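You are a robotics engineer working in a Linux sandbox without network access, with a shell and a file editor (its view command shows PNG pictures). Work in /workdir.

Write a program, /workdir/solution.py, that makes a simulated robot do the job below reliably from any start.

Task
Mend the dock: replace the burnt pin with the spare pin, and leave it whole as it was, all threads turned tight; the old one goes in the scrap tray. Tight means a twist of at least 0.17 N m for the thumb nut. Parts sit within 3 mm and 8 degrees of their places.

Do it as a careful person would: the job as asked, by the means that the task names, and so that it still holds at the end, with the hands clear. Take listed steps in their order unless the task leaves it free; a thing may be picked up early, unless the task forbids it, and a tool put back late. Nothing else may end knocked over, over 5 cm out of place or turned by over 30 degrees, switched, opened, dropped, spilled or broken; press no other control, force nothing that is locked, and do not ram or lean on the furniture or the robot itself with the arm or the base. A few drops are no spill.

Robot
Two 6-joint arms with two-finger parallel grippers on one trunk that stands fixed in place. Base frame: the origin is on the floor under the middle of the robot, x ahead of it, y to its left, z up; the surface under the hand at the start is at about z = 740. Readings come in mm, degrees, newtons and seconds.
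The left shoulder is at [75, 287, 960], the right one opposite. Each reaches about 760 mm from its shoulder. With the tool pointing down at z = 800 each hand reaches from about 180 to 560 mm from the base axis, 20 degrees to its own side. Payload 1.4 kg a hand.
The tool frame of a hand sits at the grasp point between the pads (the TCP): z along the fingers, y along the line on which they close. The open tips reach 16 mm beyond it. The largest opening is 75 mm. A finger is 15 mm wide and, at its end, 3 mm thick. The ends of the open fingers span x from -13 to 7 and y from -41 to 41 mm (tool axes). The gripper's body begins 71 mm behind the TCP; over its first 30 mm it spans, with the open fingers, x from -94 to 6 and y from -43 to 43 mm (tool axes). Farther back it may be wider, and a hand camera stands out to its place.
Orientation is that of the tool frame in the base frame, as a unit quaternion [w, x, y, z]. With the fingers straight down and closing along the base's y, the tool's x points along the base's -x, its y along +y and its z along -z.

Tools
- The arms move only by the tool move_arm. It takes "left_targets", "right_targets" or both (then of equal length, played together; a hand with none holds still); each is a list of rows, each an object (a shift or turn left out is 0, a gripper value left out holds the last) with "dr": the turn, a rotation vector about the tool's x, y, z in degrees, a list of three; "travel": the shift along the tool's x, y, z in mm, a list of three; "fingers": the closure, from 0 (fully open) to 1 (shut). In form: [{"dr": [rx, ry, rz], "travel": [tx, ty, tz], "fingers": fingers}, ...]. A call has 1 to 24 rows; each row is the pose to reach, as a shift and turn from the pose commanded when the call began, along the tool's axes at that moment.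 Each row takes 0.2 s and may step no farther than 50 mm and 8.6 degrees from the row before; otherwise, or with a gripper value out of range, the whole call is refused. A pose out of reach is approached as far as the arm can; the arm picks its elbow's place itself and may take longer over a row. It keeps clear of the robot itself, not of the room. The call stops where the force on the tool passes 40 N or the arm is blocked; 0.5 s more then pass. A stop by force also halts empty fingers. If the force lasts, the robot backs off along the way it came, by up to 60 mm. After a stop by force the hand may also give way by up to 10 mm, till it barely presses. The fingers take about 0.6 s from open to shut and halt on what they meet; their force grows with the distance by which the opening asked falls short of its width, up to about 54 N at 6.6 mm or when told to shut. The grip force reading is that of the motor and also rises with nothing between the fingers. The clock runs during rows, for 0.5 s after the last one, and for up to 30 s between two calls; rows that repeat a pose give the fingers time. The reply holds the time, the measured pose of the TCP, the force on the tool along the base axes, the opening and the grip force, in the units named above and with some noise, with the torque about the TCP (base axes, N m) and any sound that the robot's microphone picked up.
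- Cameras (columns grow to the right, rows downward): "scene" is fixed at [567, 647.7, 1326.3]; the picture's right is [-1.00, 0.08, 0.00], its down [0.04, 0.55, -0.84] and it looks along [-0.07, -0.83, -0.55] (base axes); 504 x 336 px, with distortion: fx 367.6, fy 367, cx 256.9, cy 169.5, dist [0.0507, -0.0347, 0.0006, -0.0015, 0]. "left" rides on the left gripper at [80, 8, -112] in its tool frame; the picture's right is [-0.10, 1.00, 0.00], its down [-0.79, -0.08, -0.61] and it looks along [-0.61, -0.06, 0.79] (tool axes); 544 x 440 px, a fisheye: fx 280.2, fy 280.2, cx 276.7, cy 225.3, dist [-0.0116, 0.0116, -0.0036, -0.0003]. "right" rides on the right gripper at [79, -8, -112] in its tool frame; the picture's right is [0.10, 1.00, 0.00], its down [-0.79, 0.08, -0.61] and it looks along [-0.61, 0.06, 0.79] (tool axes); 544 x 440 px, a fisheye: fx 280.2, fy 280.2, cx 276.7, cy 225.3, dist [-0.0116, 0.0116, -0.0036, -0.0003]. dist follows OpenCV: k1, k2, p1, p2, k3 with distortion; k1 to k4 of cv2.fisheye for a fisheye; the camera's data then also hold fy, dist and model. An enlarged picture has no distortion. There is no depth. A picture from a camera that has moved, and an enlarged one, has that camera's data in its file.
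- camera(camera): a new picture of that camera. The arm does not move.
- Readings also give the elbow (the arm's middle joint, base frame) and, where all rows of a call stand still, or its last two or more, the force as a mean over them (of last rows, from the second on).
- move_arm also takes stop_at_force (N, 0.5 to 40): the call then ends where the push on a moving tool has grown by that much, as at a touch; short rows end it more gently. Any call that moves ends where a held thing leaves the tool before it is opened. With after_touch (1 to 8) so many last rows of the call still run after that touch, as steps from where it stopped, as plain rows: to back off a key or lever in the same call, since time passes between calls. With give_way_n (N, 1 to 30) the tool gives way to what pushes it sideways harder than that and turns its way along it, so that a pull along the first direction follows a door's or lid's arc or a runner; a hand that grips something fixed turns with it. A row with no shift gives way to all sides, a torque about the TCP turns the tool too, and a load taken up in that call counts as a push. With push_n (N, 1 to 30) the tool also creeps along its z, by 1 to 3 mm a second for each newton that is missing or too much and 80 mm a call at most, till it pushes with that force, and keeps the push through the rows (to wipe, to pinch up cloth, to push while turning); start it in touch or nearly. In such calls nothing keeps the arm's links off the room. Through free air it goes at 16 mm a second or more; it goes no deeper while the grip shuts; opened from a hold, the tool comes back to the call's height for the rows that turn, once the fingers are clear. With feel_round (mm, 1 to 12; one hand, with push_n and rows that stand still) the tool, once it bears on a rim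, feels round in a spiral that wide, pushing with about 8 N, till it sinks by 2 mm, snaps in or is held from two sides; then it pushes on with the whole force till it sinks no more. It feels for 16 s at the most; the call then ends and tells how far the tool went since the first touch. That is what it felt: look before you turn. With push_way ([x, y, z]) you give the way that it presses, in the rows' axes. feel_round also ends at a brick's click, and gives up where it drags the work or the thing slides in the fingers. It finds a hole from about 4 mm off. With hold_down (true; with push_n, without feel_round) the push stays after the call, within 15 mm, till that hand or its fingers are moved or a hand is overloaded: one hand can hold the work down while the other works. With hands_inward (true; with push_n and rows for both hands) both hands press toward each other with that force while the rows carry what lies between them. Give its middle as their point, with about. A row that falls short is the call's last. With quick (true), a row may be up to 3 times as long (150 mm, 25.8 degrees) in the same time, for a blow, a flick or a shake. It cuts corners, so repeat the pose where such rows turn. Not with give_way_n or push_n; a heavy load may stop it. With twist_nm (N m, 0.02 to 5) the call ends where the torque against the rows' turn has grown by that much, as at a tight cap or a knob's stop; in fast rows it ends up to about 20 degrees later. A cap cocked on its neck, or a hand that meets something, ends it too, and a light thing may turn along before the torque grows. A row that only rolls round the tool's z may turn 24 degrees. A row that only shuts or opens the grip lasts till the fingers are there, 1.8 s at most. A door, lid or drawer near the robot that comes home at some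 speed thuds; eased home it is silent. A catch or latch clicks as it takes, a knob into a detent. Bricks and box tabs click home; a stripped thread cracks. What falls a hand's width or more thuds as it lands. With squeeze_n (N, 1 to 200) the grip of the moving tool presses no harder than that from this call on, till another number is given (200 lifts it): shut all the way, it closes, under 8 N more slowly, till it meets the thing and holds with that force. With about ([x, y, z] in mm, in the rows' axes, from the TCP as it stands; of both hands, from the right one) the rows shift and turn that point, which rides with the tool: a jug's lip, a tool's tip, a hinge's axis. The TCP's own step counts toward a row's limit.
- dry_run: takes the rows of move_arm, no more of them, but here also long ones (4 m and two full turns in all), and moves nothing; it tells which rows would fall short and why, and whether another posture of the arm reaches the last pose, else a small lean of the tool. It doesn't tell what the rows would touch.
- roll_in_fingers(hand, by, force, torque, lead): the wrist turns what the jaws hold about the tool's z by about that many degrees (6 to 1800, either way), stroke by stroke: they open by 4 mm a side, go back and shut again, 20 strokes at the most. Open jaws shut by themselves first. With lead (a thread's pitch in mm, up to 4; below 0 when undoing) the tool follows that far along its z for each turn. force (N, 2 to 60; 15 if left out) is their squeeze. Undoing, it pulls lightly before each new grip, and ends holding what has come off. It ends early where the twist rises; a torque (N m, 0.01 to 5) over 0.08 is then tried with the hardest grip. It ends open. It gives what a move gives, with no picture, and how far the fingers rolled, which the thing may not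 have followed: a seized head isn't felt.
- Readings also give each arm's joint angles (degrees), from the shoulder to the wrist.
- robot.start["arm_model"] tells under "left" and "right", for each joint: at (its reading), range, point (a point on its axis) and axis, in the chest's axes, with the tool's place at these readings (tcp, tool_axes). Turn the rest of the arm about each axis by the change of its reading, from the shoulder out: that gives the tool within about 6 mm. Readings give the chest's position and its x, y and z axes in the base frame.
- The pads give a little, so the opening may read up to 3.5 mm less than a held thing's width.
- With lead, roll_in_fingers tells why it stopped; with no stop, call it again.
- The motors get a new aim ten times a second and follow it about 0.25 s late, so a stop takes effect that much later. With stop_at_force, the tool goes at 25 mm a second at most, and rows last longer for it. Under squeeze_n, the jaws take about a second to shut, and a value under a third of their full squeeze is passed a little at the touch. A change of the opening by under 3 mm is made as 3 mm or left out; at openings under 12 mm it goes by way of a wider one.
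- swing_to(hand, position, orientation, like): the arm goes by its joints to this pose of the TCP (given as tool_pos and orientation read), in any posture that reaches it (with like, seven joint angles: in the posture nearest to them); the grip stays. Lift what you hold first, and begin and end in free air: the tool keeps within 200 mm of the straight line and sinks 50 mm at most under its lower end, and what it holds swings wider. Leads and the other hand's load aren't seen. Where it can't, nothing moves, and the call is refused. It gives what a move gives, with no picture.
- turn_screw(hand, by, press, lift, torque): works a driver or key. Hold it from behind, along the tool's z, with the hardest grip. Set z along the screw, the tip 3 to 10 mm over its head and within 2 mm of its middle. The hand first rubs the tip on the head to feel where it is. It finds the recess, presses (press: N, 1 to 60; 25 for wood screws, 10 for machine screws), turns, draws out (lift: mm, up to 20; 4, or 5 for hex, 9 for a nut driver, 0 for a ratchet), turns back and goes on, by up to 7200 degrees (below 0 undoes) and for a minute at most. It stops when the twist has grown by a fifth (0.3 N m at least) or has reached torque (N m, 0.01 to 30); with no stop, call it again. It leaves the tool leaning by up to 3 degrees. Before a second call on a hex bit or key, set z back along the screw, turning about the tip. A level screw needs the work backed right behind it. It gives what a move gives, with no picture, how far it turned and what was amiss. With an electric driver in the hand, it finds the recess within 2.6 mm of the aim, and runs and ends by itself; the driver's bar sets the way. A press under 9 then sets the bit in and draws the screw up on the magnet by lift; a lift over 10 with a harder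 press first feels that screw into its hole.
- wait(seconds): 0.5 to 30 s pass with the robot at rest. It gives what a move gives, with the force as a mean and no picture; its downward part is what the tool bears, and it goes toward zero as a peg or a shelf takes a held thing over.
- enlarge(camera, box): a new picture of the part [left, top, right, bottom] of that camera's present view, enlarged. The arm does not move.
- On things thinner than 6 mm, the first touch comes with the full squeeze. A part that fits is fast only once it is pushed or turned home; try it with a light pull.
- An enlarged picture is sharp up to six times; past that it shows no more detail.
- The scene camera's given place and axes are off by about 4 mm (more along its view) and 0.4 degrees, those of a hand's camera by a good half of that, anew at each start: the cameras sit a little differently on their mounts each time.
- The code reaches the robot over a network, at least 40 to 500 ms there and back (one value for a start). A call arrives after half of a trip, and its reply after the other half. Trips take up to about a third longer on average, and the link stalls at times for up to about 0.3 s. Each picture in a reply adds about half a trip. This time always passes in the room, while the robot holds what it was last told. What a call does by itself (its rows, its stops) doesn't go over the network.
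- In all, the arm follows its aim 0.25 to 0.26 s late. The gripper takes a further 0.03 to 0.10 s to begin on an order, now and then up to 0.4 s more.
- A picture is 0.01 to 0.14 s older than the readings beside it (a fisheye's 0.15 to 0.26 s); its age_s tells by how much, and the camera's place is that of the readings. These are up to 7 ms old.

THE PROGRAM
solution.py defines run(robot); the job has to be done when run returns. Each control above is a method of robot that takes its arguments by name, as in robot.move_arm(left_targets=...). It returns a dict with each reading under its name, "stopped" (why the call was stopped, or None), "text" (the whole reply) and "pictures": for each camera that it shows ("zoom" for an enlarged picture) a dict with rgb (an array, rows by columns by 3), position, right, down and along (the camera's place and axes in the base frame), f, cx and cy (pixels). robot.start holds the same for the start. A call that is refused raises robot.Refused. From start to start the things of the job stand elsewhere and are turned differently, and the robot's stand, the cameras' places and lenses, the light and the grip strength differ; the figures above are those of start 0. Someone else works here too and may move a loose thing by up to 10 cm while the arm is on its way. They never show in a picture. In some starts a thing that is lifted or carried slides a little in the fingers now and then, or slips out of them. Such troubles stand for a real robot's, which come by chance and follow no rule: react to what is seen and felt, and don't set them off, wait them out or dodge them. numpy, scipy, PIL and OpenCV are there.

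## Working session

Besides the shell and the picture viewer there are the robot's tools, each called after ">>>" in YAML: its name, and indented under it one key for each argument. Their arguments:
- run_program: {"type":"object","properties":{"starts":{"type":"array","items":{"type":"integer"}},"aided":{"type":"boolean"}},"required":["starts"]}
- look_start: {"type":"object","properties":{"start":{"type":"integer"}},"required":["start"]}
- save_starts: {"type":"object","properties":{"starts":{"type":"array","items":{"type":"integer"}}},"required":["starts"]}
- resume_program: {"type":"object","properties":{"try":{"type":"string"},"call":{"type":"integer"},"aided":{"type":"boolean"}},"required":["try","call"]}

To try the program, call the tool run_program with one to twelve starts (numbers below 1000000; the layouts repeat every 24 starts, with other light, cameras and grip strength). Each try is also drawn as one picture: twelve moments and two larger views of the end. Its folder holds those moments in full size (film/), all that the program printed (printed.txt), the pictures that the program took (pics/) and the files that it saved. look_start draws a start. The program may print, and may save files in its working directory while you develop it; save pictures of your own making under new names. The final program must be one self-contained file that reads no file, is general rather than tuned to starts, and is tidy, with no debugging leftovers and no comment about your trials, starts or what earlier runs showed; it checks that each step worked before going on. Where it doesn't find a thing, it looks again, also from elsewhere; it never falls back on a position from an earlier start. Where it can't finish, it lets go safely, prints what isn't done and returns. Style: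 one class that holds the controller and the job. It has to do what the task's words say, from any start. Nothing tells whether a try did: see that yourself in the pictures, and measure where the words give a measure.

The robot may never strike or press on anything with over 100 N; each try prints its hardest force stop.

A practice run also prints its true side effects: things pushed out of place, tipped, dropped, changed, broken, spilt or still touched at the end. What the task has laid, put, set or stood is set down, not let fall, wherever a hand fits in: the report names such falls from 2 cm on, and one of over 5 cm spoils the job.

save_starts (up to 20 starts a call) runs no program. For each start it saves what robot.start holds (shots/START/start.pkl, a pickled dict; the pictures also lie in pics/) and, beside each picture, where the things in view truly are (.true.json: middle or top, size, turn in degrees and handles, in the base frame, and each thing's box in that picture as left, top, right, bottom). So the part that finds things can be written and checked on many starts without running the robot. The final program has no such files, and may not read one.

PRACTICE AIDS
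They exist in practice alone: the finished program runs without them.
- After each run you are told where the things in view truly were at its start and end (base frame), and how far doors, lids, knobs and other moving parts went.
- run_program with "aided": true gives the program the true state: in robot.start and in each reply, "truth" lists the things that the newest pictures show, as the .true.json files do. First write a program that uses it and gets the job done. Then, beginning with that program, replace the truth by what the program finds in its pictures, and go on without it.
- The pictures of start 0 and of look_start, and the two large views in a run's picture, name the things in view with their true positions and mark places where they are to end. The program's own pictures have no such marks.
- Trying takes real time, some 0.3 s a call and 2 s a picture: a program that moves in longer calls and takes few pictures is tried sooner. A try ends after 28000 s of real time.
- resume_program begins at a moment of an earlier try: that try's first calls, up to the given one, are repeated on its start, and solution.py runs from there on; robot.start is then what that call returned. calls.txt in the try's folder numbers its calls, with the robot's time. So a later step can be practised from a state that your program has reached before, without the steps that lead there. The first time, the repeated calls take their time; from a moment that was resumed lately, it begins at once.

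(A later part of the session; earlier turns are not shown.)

```bash
cd /workdir; cat src/c_things.py; sed -n 1,260p src/d_job.py
```

```text
# ---------------------------------------------------------------- the things, each in a frame at its foot

TABLE = 740.0
STUD_Y, LIVE_Y = 72.0, -23.0
STUD_TOP, SOCKET_TOP, THREAD, PITCH, NUT_WIDTH = 82.0, 38.0, 6.0, 1.0, 24.0
BASE_TOP, TRAY_FLOOR = 22.0, 4.0


def pin(colour, tip):
    return shape_of(rod(7, 0, 32, colour, bevel=1.0), rod(3, 32, 44, tip, bevel=1.2))


def post(y):
    angles, heights = grid(np.radians(np.arange(0, 360, 60)), (BASE_TOP, 54))
    return hull(np.c_[10 * np.cos(angles), y + 10 * np.sin(angles), heights], PALE), rod(3, 54, STUD_TOP, PALE, y, 1.0)


def socket(y):
    return lathe([(8.25, BASE_TOP), (10.5, BASE_TOP), (10.5, SOCKET_TOP), (8.25, SOCKET_TOP)], PALE, y)


DOCK = shape_of(block((-55, 55), (-100, 100), (0, 21.85), PALE, 1.25), *post(STUD_Y), *post(-STUD_Y),
                socket(0), socket(LIVE_Y))
BRIDGE = shape_of(block((-24, 24), (-86, 86), (0, 10), ORANGE))
RING = shape_of(lathe([(45.9, 0), (53.95, 0), (53.95, 16.9), (51.9, 19), (48.9, 19), (45.9, 15)], DARK),
                *[block((-12, 12), ys, (0, 6), DARK, 0.5) for ys in ((-84, -50), (50, 84))])
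NUT = shape_of(rod(12.48, 14, 25, DARK), rod(7, 0, 14, BRASS))
TRAY = shape_of(*[block(xs, (-51, 51), (0, 35), RED) for xs in ((-45, -42), (42, 45))],
                *[block((-41, 41), ys, (0, 35), RED) for ys in ((-55, -52), (52, 55))],
                block((-43, 43), (-53, 53), (0, TRAY_FLOOR), RED))

ROUND_ABOUT = spin(np.arange(0, 360, 15.0))


def grasp_of(sites, sink, width, opening):
    """A way to grip. Each site is a frame whose y is a line on which the fingers close, with their tips lower by sink."""
    return Record(sites=sites, sink=sink, width=width, opening=opening)


def thing_of(name, shape, colour, seat=None, entry=0.0, grasps=(), tilts=(0,)):
    """A thing that can be moved.

    Its seat is its place in the dock, and it meets the dock at the height entry above that. The first of its
    grasps is the usual one. After a fall it has about one of the tilts."""
    return Record(name=name, shape=shape, colour=colour, seat=seat, entry=entry, grasps=grasps, tilts=tilts,
                  round=all(solid.round for solid in shape.solids), pose=None, last=None, seated=False)


def end_to_end(length):
    return grasp_of(shift(z=length / 2) @ twist([[0, 0, 0, 90, 0, 0], [0, 0, 0, -90, 0, 0]]), 5.5, length, length + 14)


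def pin_of(name, colour, tip, y):
    grasps = [grasp_of(ROUND_ABOUT @ shift(z=25.5), 5.5, 14, 28), end_to_end(44)]
    return thing_of(name, pin(colour, tip), colour, shift(0, y, BASE_TOP), SOCKET_TOP - BASE_TOP, grasps, (0, 90))


def nut_of(y):
    grasps = [grasp_of(ROUND_ABOUT @ shift(z=20), 4.5, NUT_WIDTH, 42), end_to_end(25)]
    return thing_of("thumb nut", NUT, DARK, shift(0, y, 70), STUD_TOP - 70, grasps, (0, 69, 90, 180))


def ring_of():
    sites = np.concatenate([ROUND_ABOUT @ shift(0, y, 12.5) for y in (-50, 50)])
    return thing_of("ring", RING, DARK, shift(z=64), STUD_TOP - 64, [grasp_of(sites, 5, 7.5, 26)], (0, 22, 45))


def bridge_of():
    sites = np.concatenate([shift(0, np.arange(-60, 61, 15.0), 5) @ spin(yaw) for yaw in (-90, 90)])
    return thing_of("bridge", BRIDGE, ORANGE, shift(z=54), STUD_TOP - 54, [grasp_of(sites, 3, 48, 68)], (0, 22, 45))


def lowest(shape, poses):
    return (poses[..., 2, :3] @ shape.outermost.T).min(-1) + poses[..., 2, 3]


def tipped(thing, tilt, headings, rolls=0.0):
    """Poses in which a thing touches the ground with its middle over the origin: rolled, tilted, then turned."""
    headings, rolls = grid(headings, rolls)
    poses = spin(headings) @ twist([0, 0, 0, 0, tilt, 0]) @ spin(rolls) @ shift(*-thing.shape.centre)
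    return shift(z=-lowest(thing.shape, poses)) @ poses


def grips_of(thing, grasp, placed):
    """The poses of the tool, in the frame of a thing that lies so, in which it can use a grasp, and their costs."""
    sites = placed @ grasp.sites
    sites = sites[np.abs(sites[:, 2, 1]) < (0.4 if thing.round else 0.6)]
    index, leans = grid(np.arange(len(sites)), np.arange(-45, 53, 7.5))
    points, ways = sites[index, :3, 3], sites[index, :3, 1]
    sinks = np.minimum(grasp.sink, points[:, 2] - lowest(thing.shape, placed) - 1.5)
    tools = pad_at(np.outer(-sinks, UP), bearing(ways) - 90, leans)
    grips = inv(placed) @ pose(turn(np.degrees(np.cross(tools[:, :3, 1], ways))), points) @ tools
    off_middle = np.abs(np.cross(apply(placed, thing.shape.centre) - points, ways)[:, 2])
    costs = off_middle / 40 + 3 * np.abs(ways[:, 2]) + 4 * (grasp is not thing.grasps[0])
    free = room(gripper(grasp.opening), grips, [(thing.shape, np.eye(4))], 3) > 2
    return grips[free], costs[free]


def tilt_of(placed):
    return angle_between(placed[..., :3, 2], UP)


def levelled(placed):
    return shift(*placed[:2, 3], TABLE) @ spin(bearing(placed[:3, 1]) - 90)


def unspun(placed):
    """The same pose of a round thing, spun about its own axis till its y is level."""
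    return placed @ spin(np.degrees(np.arctan2(placed[2, 1], placed[2, 0])) if tilt_of(placed) % 170 > 10 else 0.0)


# ---------------------------------------------------------------- the job

CELL = 5.0
CELLS = np.stack(np.meshgrid(np.arange(200, 760, CELL), np.arange(-620, 620, CELL), TABLE, indexing="ij"), -1)[:, :, 0]
HOVER, WIDE = 22.0, 66.0
NUT_GRIP, NUT_OPEN, SNUG, TIGHT = (0, 0, 16.5), 38, 0.2, 0.3


def crossed(poses, costs, ways, extra=0.0):
    """Each of the poses with each of the ways in which a thing can be turned there, and what they cost."""
    return (poses[:, None] @ ways).reshape(-1, 4, 4), (costs[:, None] + extra + np.zeros(len(ways))).ravel()


def merit(found):
    return found.share


class DockMender:
    """The controller of both arms, of which one works at a time, and the job that they do.

    InterruptedError ends a step that has to be begun anew, and RuntimeError the job."""

    def __init__(self, robot):
        self.robot, self.reading = robot, robot.start
        self.arms = [arm_of(name, robot.start) for name in ("right", "left")]
        self.nuts, self.ring, self.bridge = [nut_of(-STUD_Y), nut_of(STUD_Y)], ring_of(), bridge_of()
        self.burnt, self.spare = pin_of("burnt pin", DARK, DARK, 0), pin_of("spare pin", RED, BRASS, 0)
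        self.live, self.tray = pin_of("blue pin", BLUE, BRASS, LIVE_Y), thing_of("scrap tray", TRAY, RED)
        self.things = [*self.nuts, self.ring, self.bridge, self.burnt, self.live, self.spare, self.tray]
        self.dock, self.held, self.hold, self.grasp, self.pictures = None, None, None, None, []
        self.clear = np.zeros(CELLS.shape[:2], bool)

    # ------------------------------------------------------------ where things are

    def joints(self):
        arm = self.arm
        seeds = np.array(self.reading[arm.name + "_joint angles"])[JOINTS]
        return solve(arm, read_pose(self.reading, arm.name), seeds, arm.range + (-20, 20))[0]

    def tool(self):
        return true_pose(self.arm, self.joints())

    def eye(self):
        return self.tool() @ self.arm.mount

    def heading(self, near):
        return near + wrap(bearing(self.tool()[:3, 1]) - 90 - near)

    def width(self):
        return self.reading[self.arm.name + "_width"]

    def hands(self):
        """The arms that can do the next move."""
        return [self.arm] if self.held else [arm for arm in self.arms if arm.calibrated]

    def bodies(self, *but):
        """The dock and the things that lie in known places."""
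        known = [thing for thing in self.things if thing.pose is not None and not any(thing is one for one in but)]
        return [(DOCK, self.dock)] * (self.dock is not None) + [(thing.shape, thing.pose) for thing in known]

    def hand_in_view(self, load=True):
        into = inv(self.arm.mount)
        hand = [(gripper(round(self.width()), margin=1.2), into)]
        return hand + ([(self.held.shape, into @ self.hold)] if self.held and load else [])

    def in_view(self, *but):
        """All that the camera may see, in its frame."""
        into = inv(self.eye())
        return (self.hand_in_view(not any(self.held is one for one in but))
                + [(shape, into @ placed) for shape, placed in self.bodies(*but)])

    def clearance(self, shape, poses, limit, *but, floor=TABLE):
        return np.minimum(lowest(shape, poses) - floor, room(shape, poses, self.bodies(*but), limit))

    def lose(self, thing, where):
        thing.pose, thing.last, thing.seated = None, where, False

    # ------------------------------------------------------------ moving

    def send(self, commands, width=None, **options):
        """Plays commanded poses as rows, and notices when the load has slipped out."""
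        arm = self.arm
        rows = [{"travel": row[:3].tolist(), "dr": row[3:].tolist()} for row in twist_of(inv(arm.command) @ commands)]
        if width is not None:
            rows[0]["fingers"] = float(np.clip(1 - width / 75, 0, 1))
        self.reading = self.robot.move_arm(**{arm.name + "_targets": rows}, **options)
        short = self.reading["stopped"] or "out of reach" in self.reading["text"]
        arm.command = read_pose(self.reading, arm.name) if short else commands[-1]
        self.check_load()
        return not short

    def wait(self, seconds):
        self.reading = self.robot.wait(seconds=seconds)
        self.check_load()

    def check_load(self):
        if self.held and self.width() < self.grasp.width / 3:
            thing, self.held = self.held, None
            self.lose(thing, self.tool() @ self.hold)
            raise InterruptedError(f"the {thing.name} slipped out")

    def follow(self, path, width=None, first=False, **options):
        """Follows rows of joint angles; the fingers take a width on the way, or else first."""
        commands = displaced(links(self.arm, path)[0], self.arm.lead)
        return self.send(np.concatenate([self.arm.command[None]] * first + [commands]), width, quick=True, **options)

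    def glide(self, goal, step=5.0):
        """Goes straight to a pose that is near."""
        arm = self.arm
        way = offset(displaced(links(arm, joints_for(arm, goal, 0.5)[0])[0], arm.lead), arm.command)
        share = np.linspace(0, 1, int(min(size(way) / step, 20)) + 3)[1:, None]
        return self.send(displaced(arm.command, way * share ** 2 * (3 - 2 * share)), quick=True)

    def fingers(self, width, squeeze=200):
        self.send(self.arm.command[None], width, squeeze_n=squeeze)

    def travel(self, goal, width=None):
        """Goes to a pose in an arc that is high enough to keep the hand and its load clear."""
        arm, ends = self.arm, np.array([self.tool(), shift(z=4) @ goal])
        hand, share = gripper(round(max(self.width(), width or 0))), np.linspace(0, 1, 40)[:, None]
        weights = share ** np.arange(4) * (1 - share) ** np.arange(3, -1, -1) * (1, 3, 3, 1)
        first, last, best = self.joints(), joints_for(arm, ends[1])[0], (-np.inf, None)
        for ceiling in ends[:, 2, 3].min() + np.arange(0, 330, 25):
            path = weights @ [first, *joints_for(arm, shift(z=np.maximum(ceiling - ends[:, 2, 3], 0)) @ ends)[0], last]
            tools = true_pose(arm, path)
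            gaps = self.clearance(hand, tools, 25, floor=TABLE + 30)
            if self.held:
                gaps = np.minimum(gaps, self.clearance(self.held.shape, tools @ self.hold, 25, floor=TABLE + 30))
            away = [size((tools - end)[:, :2, 3]) + size(offset(tools, end)[:, 3:]) for end in ends]
            spare = (gaps - np.minimum(22, np.minimum(gaps[0] + away[0] / 3, gaps[-1] + away[1] / 3))).min()
            best = max(best, (spare, path), key=lambda option: option[0])
            if spare > -2.5:
                break
        arm.lead = arm.lead * (0.5, 0.5, 1, 0.5, 0.5, 0)
        if not self.follow(paced(best[1], True), width):
            raise InterruptedError("the arm was stopped on its way")

    def rest_pose(self, arm):
        side = np.sign(arm.points[0, 1])
        return pose(aim(25 * side, 10), arm.points[0] * (1, 1, 0) + (230, 110 * side, TABLE + 250))

    def use(self, arm):
        """Changes hands; the idle arm waits at its own side."""
        if arm is not self.arm:
            self.travel(self.rest_pose(self.arm))
            self.arm = arm

    def steer(self, goal, across=0.0, height=0.0):
        """Glides to a pose and adds these shares of what is missing to the lead; gives what is missing."""
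        if not self.glide(goal):
            raise InterruptedError("the arm was stopped")
        miss, limit = offset(goal, self.tool()), np.repeat([20, 4], 3)
        self.arm.lead = np.clip(self.arm.lead + miss * np.insert(np.full(5, across), 2, height), -limit, limit)
        return miss

    def lower(self, goal, tolerance=2.0):
        """Lowers the tool through free air onto a pose; tells whether nothing was in the way.

        The joints' friction is steady only while the arm keeps sinking, so it starts higher up for a second go."""
        for _ in range(3):
            if self.tool()[2, 3] - goal[2, 3] < 15:
                self.steer(shift(z=25) @ goal)
            for height, share in ((12, 0.9), (8, 0.5), (4, 0.3), (0, 0.0)):
                miss = self.steer(shift(z=height) @ goal, 0.7, share)
                if miss[2] < -6 and height < 12:
                    return False
            if size(miss[:2]) < tolerance and abs(miss[2]) < 3:
                break
        return True

    def press(self, goal, depth=4.0):
        """Lowers the tool till it bears lightly on something; gives how far it then is above the goal."""
        height = above = self.tool()[2, 3] - goal[2, 3]
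        while height > -depth:
            height, before = max(height - 5, -depth), above
            above = height - self.steer(shift(z=height) @ goal)[2]
            if above - height > 5 and before - above < 1.5:
                break
        return above

    def feel(self):
        """Feels round under a light push till the load sinks. Only a stop tells where the command is after that."""
        command = self.arm.command
        if self.send(np.array([command] * 2), push_n=7, feel_round=4, push_way=(-command[2, :3]).tolist()):
            self.send(shift(z=[-4, -8]) @ command, stop_at_force=0.5)

    def rise(self, height):
        """Draws the hand straight up; tells whether it came free."""
        goal = shift(z=height) @ self.tool()
        self.glide(shift(z=6) @ goal)
        return goal[2, 3] - self.tool()[2, 3] < max(10, height / 3)

    # ------------------------------------------------------------ seeing

    def snap(self, pause=1.0):
        self.wait(pause)
        self.pictures = [picture_of(self.robot.camera(camera=self.arm.name)["pictures"][self.arm.name])]

    def zoom(self, point, radius):
        """Adds an enlargement of what lies round a point."""
        whole, seen = self.pictures[0], apply(inv(self.eye()), point)
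        at, half = project(whole, seen), max(45, whole.focal[0] * radius / size(seen))
        if inside(whole, at, 12):
            box = np.r_[np.maximum(at - half, 0), np.minimum(at + half, whole.corner)].astype(int).tolist()
            self.pictures.append(picture_of(self.robot.enlarge(camera=self.arm.name, box=box)["pictures"]["zoom"], whole))

    def look(self, *spots):
        """Takes a picture and enlarges spots of it, then measures the load and the true pose of the hand."""
        for wary in (True, False):
            self.snap()
            if self.take_bearings(wary):
                break
        for spot in spots:
            self.zoom(*spot)
        if self.held:
            self.measure_load()
        if spots:
            self.take_bearings(False)
        self.map_mat()

    def take_bearings(self, wary):
        """Corrects the hand's pose by the dock; if wary, it refuses a pose so far off that the arm may be swinging."""
        arm, joints = self.arm, self.joints()
        expected = predict(arm, joints, 0.1)
        tool, seated = self.tool(), [thing for thing in self.things if thing.seated]
        over, into = carry_over(inv(self.dock) @ tool), inv(tool @ arm.mount)
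        riders = [(thing.shape, inv(self.dock) @ thing.pose) for thing in seated]
        others = self.hand_in_view() + [(shape, into @ placed) for shape, placed in self.bodies(*seated)[1:]]
        found = match(self.pictures, DOCK, into @ self.dock, over @ expected @ over.T, others, riders)
        if found.expected < 40:
            return True
        if found.share < 0.45:
            return False
        seen = self.dock @ inv(arm.mount @ found.pose)
        jump = twist_of(inv(tool) @ seen)
        if wary and jump @ inv(expected) @ jump > 30:
            return False
        correct(arm, joints, seen, inv(over) @ found.covariance @ inv(over).T)
        for thing, local in zip(seated, found.riders):
            if self.pictures[1:] and not thing.round:
                thing.pose = self.dock @ levelled(local) @ shift(z=thing.seat[2, 3] - TABLE)
        return True

    def map_mat(self):
        """Notes which cells of the table show the bare mat."""
        whole, points = self.pictures[0], apply(inv(self.eye()), CELLS.reshape(-1, 3))
        pixels = project(whole, points)
        seen = inside(whole, pixels, 8) & (size(points) < 520)
        seen[seen] = cast(self.in_view(), unit(points[seen]))[0] == FAR
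        seen = cv2.erode(seen.reshape(self.clear.shape).astype(np.uint8), np.ones((5, 5))) > 0
        self.clear[seen] = likeness(whole, MAT, pixels).reshape(self.clear.shape)[seen] > 0.4

    def measure_load(self):
        """Measures how the load sits in the fingers, where it may have slid or swung about their line."""
        thing, into = self.held, inv(self.arm.mount)
        pivot, others, options = carry_over(inv(self.hold) @ shift(*PAD)), self.in_view(thing), []
        for slide, swing in ((1.0, 2.0), (4.0, 8.0), (8.0, 25.0)):
            covariance = pivot @ spread(slide, 0.4, slide, 0.7 + swing / 8, swing, 0.7 + swing / 8) @ pivot.T
            options.append(match(self.pictures, thing.shape, into @ self.hold, covariance, others))
```

```bash
cd /workdir; sed -n 260,560p src/d_job.py
```

```text
            options.append(match(self.pictures, thing.shape, into @ self.hold, covariance, others))
            if options[-1].share > 0.7:
                break
        found = max(options, key=lambda option: option.share)
        if found.share > 0.4:
            self.hold = self.arm.mount @ found.pose

    def measure(self, thing, guess, across=5.0, height=2.0, tilt=1.5):
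        """Fits a thing that lies near a guess; the result holds its pose in the base frame."""
        eye = self.eye()
        covariance = level_spread(guess, across, height, tilt, across)
        found = match(self.pictures, thing.shape, inv(eye) @ guess, covariance, self.in_view(thing))
        found.pose = unspun(eye @ found.pose) if thing.round else eye @ found.pose
        found.good = found.share > 0.55 and found.count > 25
        return found

    def exposed(self, thing, placed):
        """The share of a thing that is in the picture and hidden by nothing else."""
        points = apply(inv(self.eye()) @ placed, thing.shape.points)
        free = cast(self.in_view(thing), unit(points))[0] > size(points) - 2
        return (free & inside(self.pictures[0], project(self.pictures[0], points), 4)).mean()

    def patches(self, thing):
        """The rays to each patch of a thing's colour that nothing known explains, and that is about its size."""
        whole, eye = self.pictures[0], self.eye()
        rows, columns = np.nonzero(whole.colours[thing.colour] > 0.5)
        pixels = np.c_[columns, rows].astype(float)
        rays = rays_of(whole, pixels)
        colours, ways = cast(self.in_view(thing), rays)[1], rays @ eye[:3, :3].T
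        reach = (TABLE + 20 - eye[2, 3]) / np.minimum(ways[:, 2], -1e-3)
        points = eye[:3, 3] + ways * reach[:, None]
        keep = (inside(whole, pixels, 4) & (colours != thing.colour) & (colours != OTHER)
                & ((points > CELLS[0, 0]) & (points < CELLS[-1, -1]))[:, :2].all(1))
        mask = np.zeros(whole.rgb.shape[:2], np.uint8)
        mask[rows[keep], columns[keep]] = 1
        mask = cv2.morphologyEx(mask, cv2.MORPH_OPEN, np.ones((3, 3)))
        joined = cv2.dilate(mask, np.ones((3, 3) if thing.round else (19, 19)))
        labels = (cv2.connectedComponents(joined)[1] * mask)[rows, columns]
        areas = np.bincount(labels, (reach / whole.focal[0]) ** 2, 1) / thing.shape.radius ** 2
        return [ways[labels == label] for label in range(1, len(areas)) if 0.06 < areas[label] < 4]

    def placings(self, thing, ways, tilt, levels):
        """Poses in which a thing with that tilt would fill a patch: a row for each turn, a column for each level."""
        eye, shape = self.eye()[:3, 3], thing.shape
        headings = np.arange(0, 360, 20 if thing.round else 45) if tilt % 180 else 0
        poses = shift(z=TABLE + levels) @ tipped(thing, tilt, headings, 0 if thing.round else np.arange(0, 180, 20))[:, None]
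        middles = (poses @ np.append(shape.solids[0].centre if thing.round else shape.centre, 1))[..., :3] - eye
        slope = np.percentile(ways / ways[:, 2:], (1, 99), axis=0).mean(0)
        return pose(position=slope * middles[..., 2:] - middles) @ poses

    def resting(self, thing, ways):
        """Poses in which a thing would fill a patch and touch the table or something on it."""
        found = []
        for tilt in thing.tilts:
            poses = self.placings(thing, ways, tilt, np.arange(84, -1, -2.0 if thing.round else -6.0))
            touch = self.clearance(thing.shape, poses.reshape(-1, 4, 4), 1, thing).reshape(poses.shape[:2]) < 0.5
            found += list(poses[:, 1:][touch[:, 1:] & ~touch[:, :-1]])
        return found

    def ranked(self, thing, guesses, slack, riders=()):
        """Guesses moved to where they best meet the picture, with their scores, the likeliest first.

        The slack is how far they may be off in height and in tilt."""
        eye, others, options = self.eye(), self.in_view(thing), []
        for guess in guesses:
            covariance = level_spread(guess, 2 + thing.shape.radius / 12, *slack, 7)
            group = [(shape, inv(eye) @ guess @ local) for shape, local in [(thing.shape, np.eye(4)), *riders]]
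            score, placed = align(self.pictures[0], group, covariance, others, 120)
            options.append((score, eye @ placed))
        return sorted(options, key=lambda option: -option[0])

    def identify(self, thing, ways):
        """The pose in which a thing truly fills a patch, or None."""
        guesses = self.resting(thing, ways) + ([] if thing.seat is None else [self.seats(thing)[0][0]])
        slack = (3.0, 2.0) if thing.round or thing is self.tray else (8.0, 8.0)
        guesses = [guess for score, guess in self.ranked(thing, guesses, slack)[:6]
                   if score > 0.3 and self.exposed(thing, guess) > 0.6]
        if not guesses:
            return None
        self.pictures = self.pictures[:1]
        self.zoom(apply(guesses[0], thing.shape.centre), 1.3 * thing.shape.radius + 10)
        fits = [self.measure(thing, guess, 6.0, *slack) for guess in guesses]
        if thing is self.ring:
            turned = max(fits, key=merit).pose @ ROUND_ABOUT[:12]
            fits += [self.measure(thing, guess) for _, guess in self.ranked(thing, turned, (1, 1))[:2]]
        found = max(fits, key=merit)
        stands = abs(self.clearance(thing.shape, found.pose[None], 12, thing)[0]) < 12
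        return found.pose if found.good and found.share > 0.65 and stands else None

    def search(self, thing):
        """Looks for a thing anywhere in the last picture."""
        eye, patches = self.eye(), self.patches(thing)
        if thing.last is not None:
            patches.sort(key=lambda ways: angle_between(unit(ways.mean(0)), unit(thing.last[:3, 3] - eye[:3, 3])))
        for ways in patches if thing is self.burnt and self.tray.pose is not None else ():
            thing.pose = shift(*meet(eye, unit(ways.mean(0)), TABLE + 25)[:2], TABLE + TRAY_FLOOR)
            if self.in_tray(thing):
                return True
        thing.pose = None
        for ways in patches[:4]:
            if thing.pose is None:
                thing.pose = self.identify(thing, ways)
        if thing.pose is not None and not thing.round and thing.last is not None:
            thing.pose = thing.pose @ spin(180 * (thing.pose[:3, 1] @ thing.last[:3, 1] < 0))
            thing.pose = thing.pose @ spin(180 * (thing is self.bridge and self.way_round(thing.pose) < 0))
        thing.seated = thing.pose is not None and thing.seat is not None and self.is_seated(thing)
        return thing.pose is not None

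    def way_round(self, placed):
        """Whether the bridge's odd hole is where this pose has it (1) or opposite (-1); 0 if it can't be seen."""
        picture, into, contrasts = self.pictures[-1], inv(self.eye()), []
        xs, ys = grid(np.arange(-6, 6.1), np.arange(-6, 6.1))
        for y in (LIVE_Y, -LIVE_Y):
            points = apply(into @ placed, np.c_[xs, ys + y, 10 + 0 * xs])
            pixels = project(picture, points)
            hidden = cast(self.in_view(self.bridge, self.live, self.burnt), unit(points))[0] < size(points)
            if hidden.any() or not inside(picture, pixels, 2).all():
                return 0
            columns, rows = np.rint(pixels).astype(int).T
            contrasts.append(np.log(picture.rgb[rows, columns] + 8).std(0).mean())
        return int(contrasts[0] > 1.6 * contrasts[1]) - int(contrasts[1] > 1.6 * contrasts[0])

    def view(self, point, distance, aside=0.0, arms=None):
        """Brings a hand's camera to look at a point; tells whether any arm could."""
        options = []
        for arm in arms or self.hands():
            swivels, leans, further = grid(aside + np.array([-15, 0, 15]), np.arange(-5, 51, 5), (1, 1.2, 1.5))
            rotations = aim(radial(arm, point) + swivels, leans)
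            ahead = arm.mount[:3, 3] + np.outer(distance * further, unit(np.array([-0.27, 0, 1])))
            tools = pose(rotations, point - (rotations @ ahead[..., None])[..., 0])
            costs = strain(arm, tools) + 3 * further + (arm is not self.arm) + np.abs(swivels - aside) / 50
            costs[self.clearance(gripper(round(WIDE)), tools, 30, floor=TABLE + 40) < 25] = np.inf
            options.append((costs.min(), arm, tools[costs.argmin()]))
        cost, arm, tool = min(options, key=lambda option: option[0])
        if cost < np.inf:
            self.use(arm)
            self.travel(tool, None if self.held else WIDE)
        return cost < np.inf

    def locate(self, thing):
        """Finds a thing: where it was last, from several sides, and then all over the table."""
        middle = self.dock[:3, 3]
        views = [] if thing.last is None else [(np.r_[thing.last[:2, 3], TABLE], 260, aside) for aside in (0, 55, -55)]
        views += [(middle + (x, y, 0), 330, aside) for aside in (0, 45, -45)
                  for x, y in ((-60, -130), (70, -60), (-60, 160), (40, 300), (0, -300), (-180, 0))]
        for view in views:
            if thing.pose is None and self.view(*view):
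                self.look()
                self.search(thing)
        if thing.pose is None:
            raise RuntimeError(f"the {thing.name} is nowhere to be seen")

    # ------------------------------------------------------------ the first look round

    def calibrate_camera(self):
        """Measures how the camera sits on its mount, by the fingers in its picture."""
        self.zoom(apply(self.tool(), (-8, 0, 0)), 62)
        hand = gripper(round(self.width(), 1), DARK)
        found = match(self.pictures, hand, inv(self.arm.mount), spread(3, 3, 3, 0.3, 0.3, 0.3), [])
        if found.share > 0.6:
            self.arm.mount = inv(found.pose)
        self.pictures = self.pictures[:1]
        return found.share > 0.6

    def sight_dock(self):
        """Finds the whole dock in the last picture; gives its pose in the frame of the camera, or None."""
        into, parts = inv(self.eye()), [self.bridge, self.ring, *self.nuts]
        riders = [(thing.shape, thing.seat) for thing in parts]
        around = [(shape, inv(self.bridge.seat) @ local) for shape, local in [(DOCK, np.eye(4)), *riders[1:]]]
        for ways in sorted(self.patches(self.bridge), key=len, reverse=True)[:3]:
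            guesses = self.placings(self.bridge, ways, 0, self.bridge.seat[2, 3:])[:, 0]
            for _, guess in self.ranked(self.bridge, guesses, (2, 1), around)[:2]:
                found = Record(pose=into @ guess @ inv(self.bridge.seat))
                for scale in (1.0, 0.5):
                    covariance = scale * spread(10, 10, 12, 4, 4, 4)
                    found = match(self.pictures, DOCK, found.pose, covariance, self.hand_in_view(), riders)
                if found.share > 0.65 and found.count > 100:
                    return found.pose
        return None

    def calibrate(self):
        """Ties the working arm to the dock; the first sighting also fixes where the dock is taken to stand."""
        arm, known = self.arm, [(thing, thing.pose) for thing in self.things]
        dock, self.dock = self.dock, None
        self.snap(1.5)
        for thing in self.things:
            thing.pose = None
        seen = self.sight_dock() if self.calibrate_camera() else None
        self.dock = dock
        for thing, placed in known:
            thing.pose = placed
        if seen is None:
            return False
        tool, placed = self.tool(), self.eye() @ seen
        if dock is None:
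            upright = pose(turn(np.degrees(np.cross(placed[:3, 2], UP))), tool[:3, 3]) @ shift(*-tool[:3, 3])
            self.set_dock(levelled(upright @ placed))
        if placed[:3, 1] @ self.dock[:3, 1] < 0:
            seen = seen @ spin(180)
        predict(arm, self.joints(), 0)
        correct(arm, self.joints(), self.dock @ inv(arm.mount @ seen), REMAINDER)
        arm.calibrated = True
        return True

    def set_dock(self, placed):
        self.dock = placed
        for thing in (*self.nuts, self.ring, self.bridge, self.burnt, self.live):
            thing.pose, thing.seated = placed @ thing.seat, True

    def find_dock(self):
        spots = [np.array([x, y, TABLE]) for x in (470, 380, 580) for y in (100, 300, -60)]
        for spot, arm in product(spots, self.arms):
            if self.view(spot * (1, np.sign(arm.points[0, 1]), 1), 350, arms=[arm]) and self.calibrate():
                return
        raise RuntimeError("the dock is nowhere to be seen")

    def survey(self):
        """Finds the dock with each hand, which way round it stands, and what lies about it."""
        for self.arm in self.arms[::-1]:
            self.travel(self.rest_pose(self.arm), WIDE)
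        self.find_dock()
        way, middle = 0, self.dock[:3, 3]
        far, near = sorted(self.arms, key=lambda arm: -size(arm.points[0] - middle))
        for arm in (far, near):
            looks = 0
            for distance, aside in ((330, 0), (270, 40), (250, -35), (400, 20), (230, 0), (400, -20)):
                if looks >= 2 and (way or arm is far):
                    break
                if self.view(middle, distance, aside, [arm]) and (arm.calibrated or self.calibrate()):
                    self.look((self.bridge.pose[:3, 3], 70))
                    looks, way = looks + 1, way + self.way_round(self.bridge.pose)
                    for thing in (self.tray, self.spare):
                        if thing.pose is None:
                            self.search(thing)
        if not way:
            raise RuntimeError("the holes in the bridge can't be made out")
        self.set_dock(self.dock @ spin(180 * (way < 0)))
        for thing in (self.tray, self.spare):
            self.locate(thing)
        return True

    # ------------------------------------------------------------ planning

    def hover_height(self, thing, placed):
        """How far a thing has to rise from a pose to be clear of the dock or the tray."""
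        heights = np.arange(0, 70, 2.0)
        gaps = room(thing.shape, shift(z=heights) @ placed, self.bodies(thing), 3)
        near_tray = self.tray.pose is not None and size((placed - self.tray.pose)[:2, 3]) < 60
        return HOVER + max(heights[gaps < 2.9].max(initial=0), 30 * near_tray)

    def awkwardness(self, arm, thing, grasp, tools, rise):
        """The cost of coming down to grips from that height: the arm's strain, and the want of room for the hand."""
        costs = posture(arm, tools)
        for height in (0, rise + 8):
            good = np.isfinite(costs)
            costs[good] = np.maximum(costs[good], strain(arm, shift(z=height) @ tools[good]))
        for height, need, limit in ((0, -4 if self.held else 0.7, 2), (8, 1, 14), (rise / 2, 1, 2), (rise, 1, 2)):
            good = np.isfinite(costs)
            gaps = self.clearance(gripper(grasp.opening), shift(z=height) @ tools[good], limit, thing)
            costs[good] += np.where(gaps < need, np.inf, (limit - gaps) / 5)
        return costs

    def best_move(self, thing, placed, goals, costs, margin=0.4):
        """The cheapest arm, grip and goal, within a margin, for taking a thing from a pose to a goal; or None."""
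        best, rise = None, self.hover_height(thing, goals[0])
        for grasp, arm in product([self.grasp] if self.held else thing.grasps, self.hands()):
            if best and margin == np.inf:
                break
            if self.held:
                grips, first = inv(self.hold)[None], np.zeros(1)
            else:
                grips, first = grips_of(thing, grasp, placed)
                first += self.awkwardness(arm, thing, grasp, placed @ grips, self.hover_height(thing, placed))
                first += 0.7 * (arm is not self.arm)
            grip, goal = grid(np.flatnonzero(np.isfinite(first)), np.arange(len(goals)))
            squared = spin((thing.round and grasp is thing.grasps[0]) * (90 - bearing(grips[:, :3, 1])))
            tools = goals[goal] @ (squared @ grips)[grip]
            bounds = first[grip] + costs[goal] + posture(arm, tools)
            bounds[lowest(gripper(grasp.opening), tools) < TABLE - 2] = np.inf
            order = np.argsort(bounds)[:min(2400, np.isfinite(bounds).sum())]
            for batch in np.array_split(order, range(150, len(order), 150)):
                if not len(batch) or best and bounds[batch[0]] > best.cost - margin:
                    break
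                total = first[grip[batch]] + costs[goal[batch]] + self.awkwardness(arm, thing, grasp, tools[batch], rise)
                if total.min() < (best.cost if best else np.inf):
                    choice = batch[total.argmin()]
                    best = Record(cost=total.min(), arm=arm, grasp=grasp, grip=grips[grip[choice]],
                                  goal=goals[goal[choice]] @ squared[grip[choice]])
        return best

    def is_free(self, thing, poses):
        """Whether there is bare mat for a thing at these poses, with room round it for the fingers."""
        taken = cv2.morphologyEx((~self.clear).astype(np.uint8), cv2.MORPH_OPEN, np.ones((2, 2)))
        gaps = CELL * cv2.distanceTransform(np.pad(1 - taken[1:-1, 1:-1], 1), cv2.DIST_L2, 3)
        cells = np.rint((apply(poses, thing.shape.points[::7]) - CELLS[0, 0])[..., :2] / CELL).astype(int)
        cells = np.clip(cells, 0, np.array(gaps.shape) - 1)
        free = gaps[cells[..., 0], cells[..., 1]].min(1) > 15
        free[free] = room(thing.shape, poses[free], self.bodies(thing), 36) > 35
        return free

    def spots(self, thing, tilt=0):
```

```bash
cd /workdir; sed -n 560,871p src/d_job.py
```

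```text
    def spots(self, thing, tilt=0):
        """Free places on the mat where a thing can be set down with that tilt, and their costs."""
        step, (x, y) = 40.0 if tilt else 20.0, self.dock[:2, 3]
        xs, ys = grid(np.arange(310, 620, step), np.arange(-480, 481, step))
        turns = np.arange(0, 360, 45) if tilt % 180 else np.array([0] if thing.round else [0, 20, -20, 180])
        poses, costs = crossed(shift(xs, ys, TABLE), np.hypot(xs - x, ys - y) / 150 + ramp(xs - x, -60, 40),
                               tipped(thing, tilt, bearing(self.dock[:3, 1]) - 90 + turns), ramp(abs(turns), 0, 40) * (not tilt))
        free = np.flatnonzero(self.is_free(thing, poses))
        order = free[np.argsort(costs[free])[:60 if len(turns) == 1 else 200]]
        return crossed(poses[order], costs[order], ROUND_ABOUT[::12 if tilt % 180 else 2 if thing.round else 24])

    def seats(self, thing):
        """The poses in which a thing is at home in the dock; a nut first rests on top of its thread."""
        seat = self.dock @ shift(z=THREAD * (thing.shape is NUT)) @ thing.seat
        if thing is self.ring:
            return crossed(seat[None], np.zeros(1), spin(np.array([0.0, 180.0])), (0, 2))
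        return crossed(seat[None], np.zeros(1), ROUND_ABOUT if thing.round else ROUND_ABOUT[:1])

    def scrap_places(self, pin):
        """Poses in which a pin stands or lies in the tray, and their costs."""
        xs, ys = grid((-15, 0, 15), (-22, 0, 22))
        ways = np.concatenate([tipped(pin, tilt, np.arange(0, 360, 15)) for tilt in (0, 90, -90)])
        return crossed(self.tray.pose @ shift(xs, ys, TRAY_FLOOR), np.hypot(xs, ys) / 60, ways)

    def stops(self, thing, tilt, goals):
        """Some of the spots for a thing with that tilt from which it can go on to one of the goals."""
        held, self.held = self.held, None
        poses, costs = self.spots(thing, tilt)
        costs, tried = costs + size((poses - goals[0][0])[:, :2, 3]) / 150, {}
        for index in np.argsort(costs):
            key = tuple(poses[index, :3, 2 * thing.round:].ravel().round(1))
            if key not in tried and sum(tried.values()) < 8 and len(tried) < 60:
                tried[key] = self.best_move(thing, poses[index], *goals, np.inf) is not None
            costs[index] += 0 if tried.get(key) else np.inf
        self.held = held
        return poses[np.isfinite(costs)], costs[np.isfinite(costs)]

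    def stages(self, thing, places):
        """The goals for a move, the best first: the places themselves, then ever earlier stops on the way to them."""
        goals = places(thing)
        yield goals
        for tilt in (0, 90, 180)[:1 + thing.round + (thing.shape is NUT)]:
            yield self.stops(thing, tilt, goals)
            goals = self.spots(thing, tilt)
            yield goals

    def plan(self, thing, places):
        """The next move that brings a thing to one of its places, or else nearer to them."""
        for stage, (goals, costs) in enumerate(self.stages(thing, places)):
            move = self.best_move(thing, thing.pose, goals, costs) if len(goals) else None
            if move:
                move.final = stage == 0
                return move
        raise RuntimeError(f"there is no way to move the {thing.name}")

    # ------------------------------------------------------------ handling things

    def spot_of(self, thing, placed):
        return apply(placed, thing.shape.centre), thing.shape.radius + 12

    def has_moved(self, thing, tolerance):
        """Measures a thing anew; tells whether it lies farther than the tolerance from where it was thought to be."""
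        believed = thing.pose
        found = self.measure(thing, believed)
        thing.pose = found.pose
        if not found.good:
            self.lose(thing, believed)
            self.search(thing)
            raise InterruptedError(f"the {thing.name} is not where it was")
        return size(offset(thing.pose, believed)) > tolerance

    def pick(self, thing, move):
        """Measures a thing from close by, grips it and lifts it clear."""
        self.use(move.arm)
        self.grasp = move.grasp
        rise, tool = self.hover_height(thing, thing.pose), thing.pose @ move.grip
        above = max(apply(thing.pose, thing.shape.points)[:, 2].max() - tool[2, 3], 0) + 16
        self.travel(shift(z=min(rise, 18) + above) @ tool, self.grasp.opening)
        self.look(self.spot_of(thing, thing.pose))
        if self.has_moved(thing, 12):
            raise InterruptedError(f"the {thing.name} has moved")
        placed, seated = thing.pose, thing.seated
        if self.lower(placed @ move.grip):
            self.fingers(0)
        if abs(self.width() - self.grasp.width) > 2.5:
            self.let_go()
            raise InterruptedError(f"the fingers missed the {thing.name}")
        self.hold = inv(self.tool()) @ placed
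        self.hold[1, 3] = inv(move.grip)[1, 3] if thing.round else self.hold[1, 3] - (self.hold @ move.grip)[1, 3]
        self.held, thing.pose, thing.seated = thing, None, False
        if not self.rise(rise):
            self.press(placed @ inv(self.hold), 0)
            self.let_go()
            thing.pose, thing.seated = placed, seated
            raise InterruptedError(f"the {thing.name} doesn't come free")

    def let_go(self):
        if self.held:
            self.held.pose = self.tool() @ self.hold
        self.held = None
        self.fingers(self.grasp.opening)
        self.rise(40)

    def insert(self, thing, goal):
        """Fits the load into its seat, and feels round where it catches; tells whether it went home."""
        entry = self.dock[2, 3] + thing.seat[2, 3] + thing.entry - goal[2, 3]
        mouths = [(0, 0, 0)] if thing.round else [(0, -STUD_Y, 0), (0, STUD_Y, 0)]
        spots = [(apply(goal, mouth) + UP * (entry + 12), 32) for mouth in mouths]
        for _ in range(3):
            if not self.lower(shift(z=entry + 4) @ goal @ inv(self.hold), np.inf):
                return False
            self.look(*spots)
            if size((apply(self.tool() @ self.hold, mouths) - apply(goal, mouths))[:, :2]).max() < 1.6:
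                break
        tool = goal @ inv(self.hold)
        self.steer(shift(z=entry + 1.5) @ tool, 0.7)
        for _ in range(3):
            if self.press(tool) < 2.5:
                return True
            self.feel()
        return self.press(tool) < 2.5

    def put(self, thing, places, move=None):
        """Carries the load to one of its places, or to a stop on the way; tells whether that was its place."""
        for attempt in range(5):
            move = self.plan(thing, places) if attempt or not move else move
            goal, rise = move.goal, self.hover_height(thing, move.goal)
            self.travel(shift(z=rise) @ goal @ move.grip)
            self.look(self.spot_of(thing, self.tool() @ self.hold))
            tool, kind = goal @ inv(self.hold), places if move.final else self.spots
            if (size(offset(tool, goal @ move.grip)) > 10 or kind == self.scrap_places and self.has_moved(self.tray, 3)
                    or kind == self.spots and not self.is_free(thing, goal[None])[0]):
                continue
            if kind != self.seats:
                self.steer(shift(z=11) @ tool, 0.7, 0.9)
                self.press(tool)
            elif not self.insert(thing, goal):
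                self.rise(rise + goal[2, 3] - (self.tool() @ self.hold)[2, 3])
                continue
            self.let_go()
            return move.final
        return False

    def check(self, thing, places):
        """Measures a thing that was let go; tells whether it is in one of its places."""
        believed = thing.pose
        self.look(self.spot_of(thing, believed))
        found = self.measure(thing, believed, 3.0, 3.0, 3.0)
        thing.pose = found.pose
        if not found.good:
            self.lose(thing, believed)
            if not self.search(thing):
                self.locate(thing)
        thing.seated = self.is_seated(thing)
        return thing.seated if places == self.seats else places == self.spots or self.in_tray(thing)

    def is_seated(self, thing):
        away = inv(self.dock @ thing.seat) @ thing.pose
        return (size(away[:2, 3]) < 2.8 and -2 < away[2, 3] < 2 + THREAD * (thing.shape is NUT) and tilt_of(away) < 5
                and (thing.round or abs(away[1, 0]) < 0.07))

    def in_tray(self, thing):
        return (np.abs(apply(inv(self.tray.pose) @ thing.pose, thing.shape.centre)) < (42, 52, 35)).all()

    def bring(self, thing, places):
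        """Moves a thing once; tells whether it is now in one of its places."""
        if not self.held:
            self.locate(thing)
        if places == self.scrap_places:
            self.locate(self.tray)
            if not self.held and self.in_tray(thing):
                return True
        move = self.plan(thing, places)
        if not self.held:
            self.pick(thing, move)
        arrived = self.put(thing, places, move)
        return not self.held and self.check(thing, places) and arrived

    # ------------------------------------------------------------ the nuts

    def strokes_for(self, nut):
        """The arm, the lean and the run of headings with which the fingers can turn a nut furthest at a time."""
        options, point = [], apply(nut.pose, NUT_GRIP)
        for arm, lean in product(self.hands(), (11, 16, 22, 28, 34, 40)):
            headings = radial(arm, point) + np.arange(-130, 131, 10.0)
            tools = pad_at(point, headings, lean)
            costs = np.maximum(strain(arm, tools), strain(arm, shift(z=30) @ tools))
            good = (costs < 3.5) & (self.clearance(gripper(NUT_OPEN), tools, 3, nut) > 1.5)
            runs = np.split(np.arange(len(good)), np.flatnonzero(~good))
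            run = max((run[good[run]] for run in runs), key=len)
            if len(run) > 3:
                options.append((len(run) / (1 + lean / 40) / (1 + 0.15 * (arm is not self.arm)), arm, lean, headings[run]))
        if not options:
            raise RuntimeError("a thumb nut is out of reach")
        return max(options, key=lambda option: option[0])[1:]

    def height_of(self, nut):
        return (nut.pose - self.dock @ nut.seat)[2, 3]

    def stroke(self, nut, lean, start, end, rise=0.0, hop=0.0):
        """Joint angles that take the pads round a nut from one heading to another, rising and hopping on the way."""
        share = np.linspace(0, 1, 23)
        heights = rise * share + hop * np.minimum(1, 6 * np.minimum(share, 1 - share))
        tools = pad_at(apply(nut.pose, NUT_GRIP), start + (end - start) * share, lean)
        return joints_for(self.arm, shift(z=heights) @ tools, 0.5)[0]

    def wring(self, nut, lean, last):
        """Turns a gripped nut on in small steps, up to the last heading; tells whether it bears the full twist."""
        start = self.heading(last + 120)
        for heading in np.arange(start - 4, max(start - 30, last), -4):
            self.follow(self.stroke(nut, lean, heading, heading)[:5])
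            if self.reading[self.arm.name + "_ft_torque"][2] > TIGHT:
                return True
        return False

    def screw(self, nut, turns):
        """Turns a nut on its stud stroke by stroke, upwards for turns above zero; tells whether it has gone tight."""
        arm, lean, headings = self.strokes_for(nut)
        self.use(arm)
        self.grasp = nut.grasps[0]
        first, last = headings[[0, -1]] if turns > 0 else headings[[-1, 0]]
        count, tight = int(np.ceil(abs(turns) * 360 / abs(last - first))), False
        self.travel(shift(z=30) @ pad_at(apply(nut.pose, NUT_GRIP), first, lean), NUT_OPEN)
        self.look(self.spot_of(nut, nut.pose))
        free = self.lower(pad_at(apply(nut.pose, NUT_GRIP), first, lean))
        arm.lead[2] = 0
        for left in range(count * free, 0, -1):
            height = np.clip(self.height_of(nut) + PITCH * turns / count, 0, THREAD)
            rise, end = height - self.height_of(nut), first + turns * 360 / count
            path = self.stroke(nut, lean, first, end, rise)
            free = self.follow(path if turns < 0 and height < 0.5 else paced(path), NUT_WIDTH - 7, first=True,
                               **({"twist_nm": SNUG} if turns < 0 else {}))
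            if abs(self.width() - NUT_WIDTH) > 2.5 or not free and turns > 0:
                break
            nut.pose = shift(z=rise * free) @ nut.pose
            tight = not free and self.wring(nut, lean, last)
            if tight or left == 1:
                break
            path = self.stroke(nut, lean, end if free else self.heading(last + 120), first, hop=7)
            if not self.follow(paced(path), NUT_OPEN, first=True):
                break
            miss = offset(true_pose(arm, path[-1]), self.tool())
            arm.lead[:3] += np.clip(0.7 * miss[:3], -3, 3)
            arm.lead[2] = np.clip(arm.lead[2], -2, 3)
        self.let_go()
        self.check(nut, self.seats)
        return tight

    def take_off(self, nut):
        if nut.seated:
            self.screw(nut, max(THREAD - self.height_of(nut), 0.5) / PITCH + 0.3)
        return self.bring(nut, self.spots)

    def put_on(self, nut):
        if not (nut.seated or self.bring(nut, self.seats)) or not self.screw(nut, -self.height_of(nut) / PITCH - 1):
            return False
        if nut.seated and self.height_of(nut) > 2.8:
            self.screw(nut, 2)
            return False
        return nut.seated

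    # ------------------------------------------------------------ the whole job

    def steps(self):
        yield "look at the dock", self.survey
        for number, nut in enumerate(self.nuts, 1):
            yield f"take off thumb nut {number}", self.take_off, nut
        for thing in (self.ring, self.bridge):
            yield f"take off the {thing.name}", self.bring, thing, self.spots
        yield "put the burnt pin in the scrap tray", self.bring, self.burnt, self.scrap_places
        for thing in (self.spare, self.bridge, self.ring):
            yield f"fit the {thing.name}", self.bring, thing, self.seats
        for number, nut in enumerate(self.nuts, 1):
            yield f"put on and tighten thumb nut {number}", self.put_on, nut

    def persist(self, action, *arguments):
        """Repeats a step till it tells that it has worked."""
        for _ in range(14):
            try:
                if action(*arguments):
                    return
            except InterruptedError as trouble:
                print(f"Beginning anew: {trouble}.")
        raise RuntimeError("a step has failed too often")

    def withdraw(self):
        """Sets down what the hand still holds, and takes the hand out of the way."""
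        thing = self.held
        if thing:
            with suppress(RuntimeError, InterruptedError, self.robot.Refused):
                self.put(thing, self.spots)
        with suppress(InterruptedError, self.robot.Refused):
            if self.held:
                self.press(shift(z=TABLE - apply(self.tool() @ self.hold, thing.shape.points)[:, 2].min()) @ self.tool())
                self.let_go()
        with suppress(InterruptedError, self.robot.Refused):
            self.rise(20)
            self.travel(self.rest_pose(self.arm))

    def work(self):
        steps = list(self.steps())
        try:
            while steps:
                self.persist(*steps[0][1:])
                steps.pop(0)
        except (RuntimeError, self.robot.Refused) as trouble:
            print(f"Stopped: {trouble}. Not done: {'; '.join(step[0] for step in steps)}.")
        self.withdraw()


def run(robot):
    DockMender(robot).work()
```

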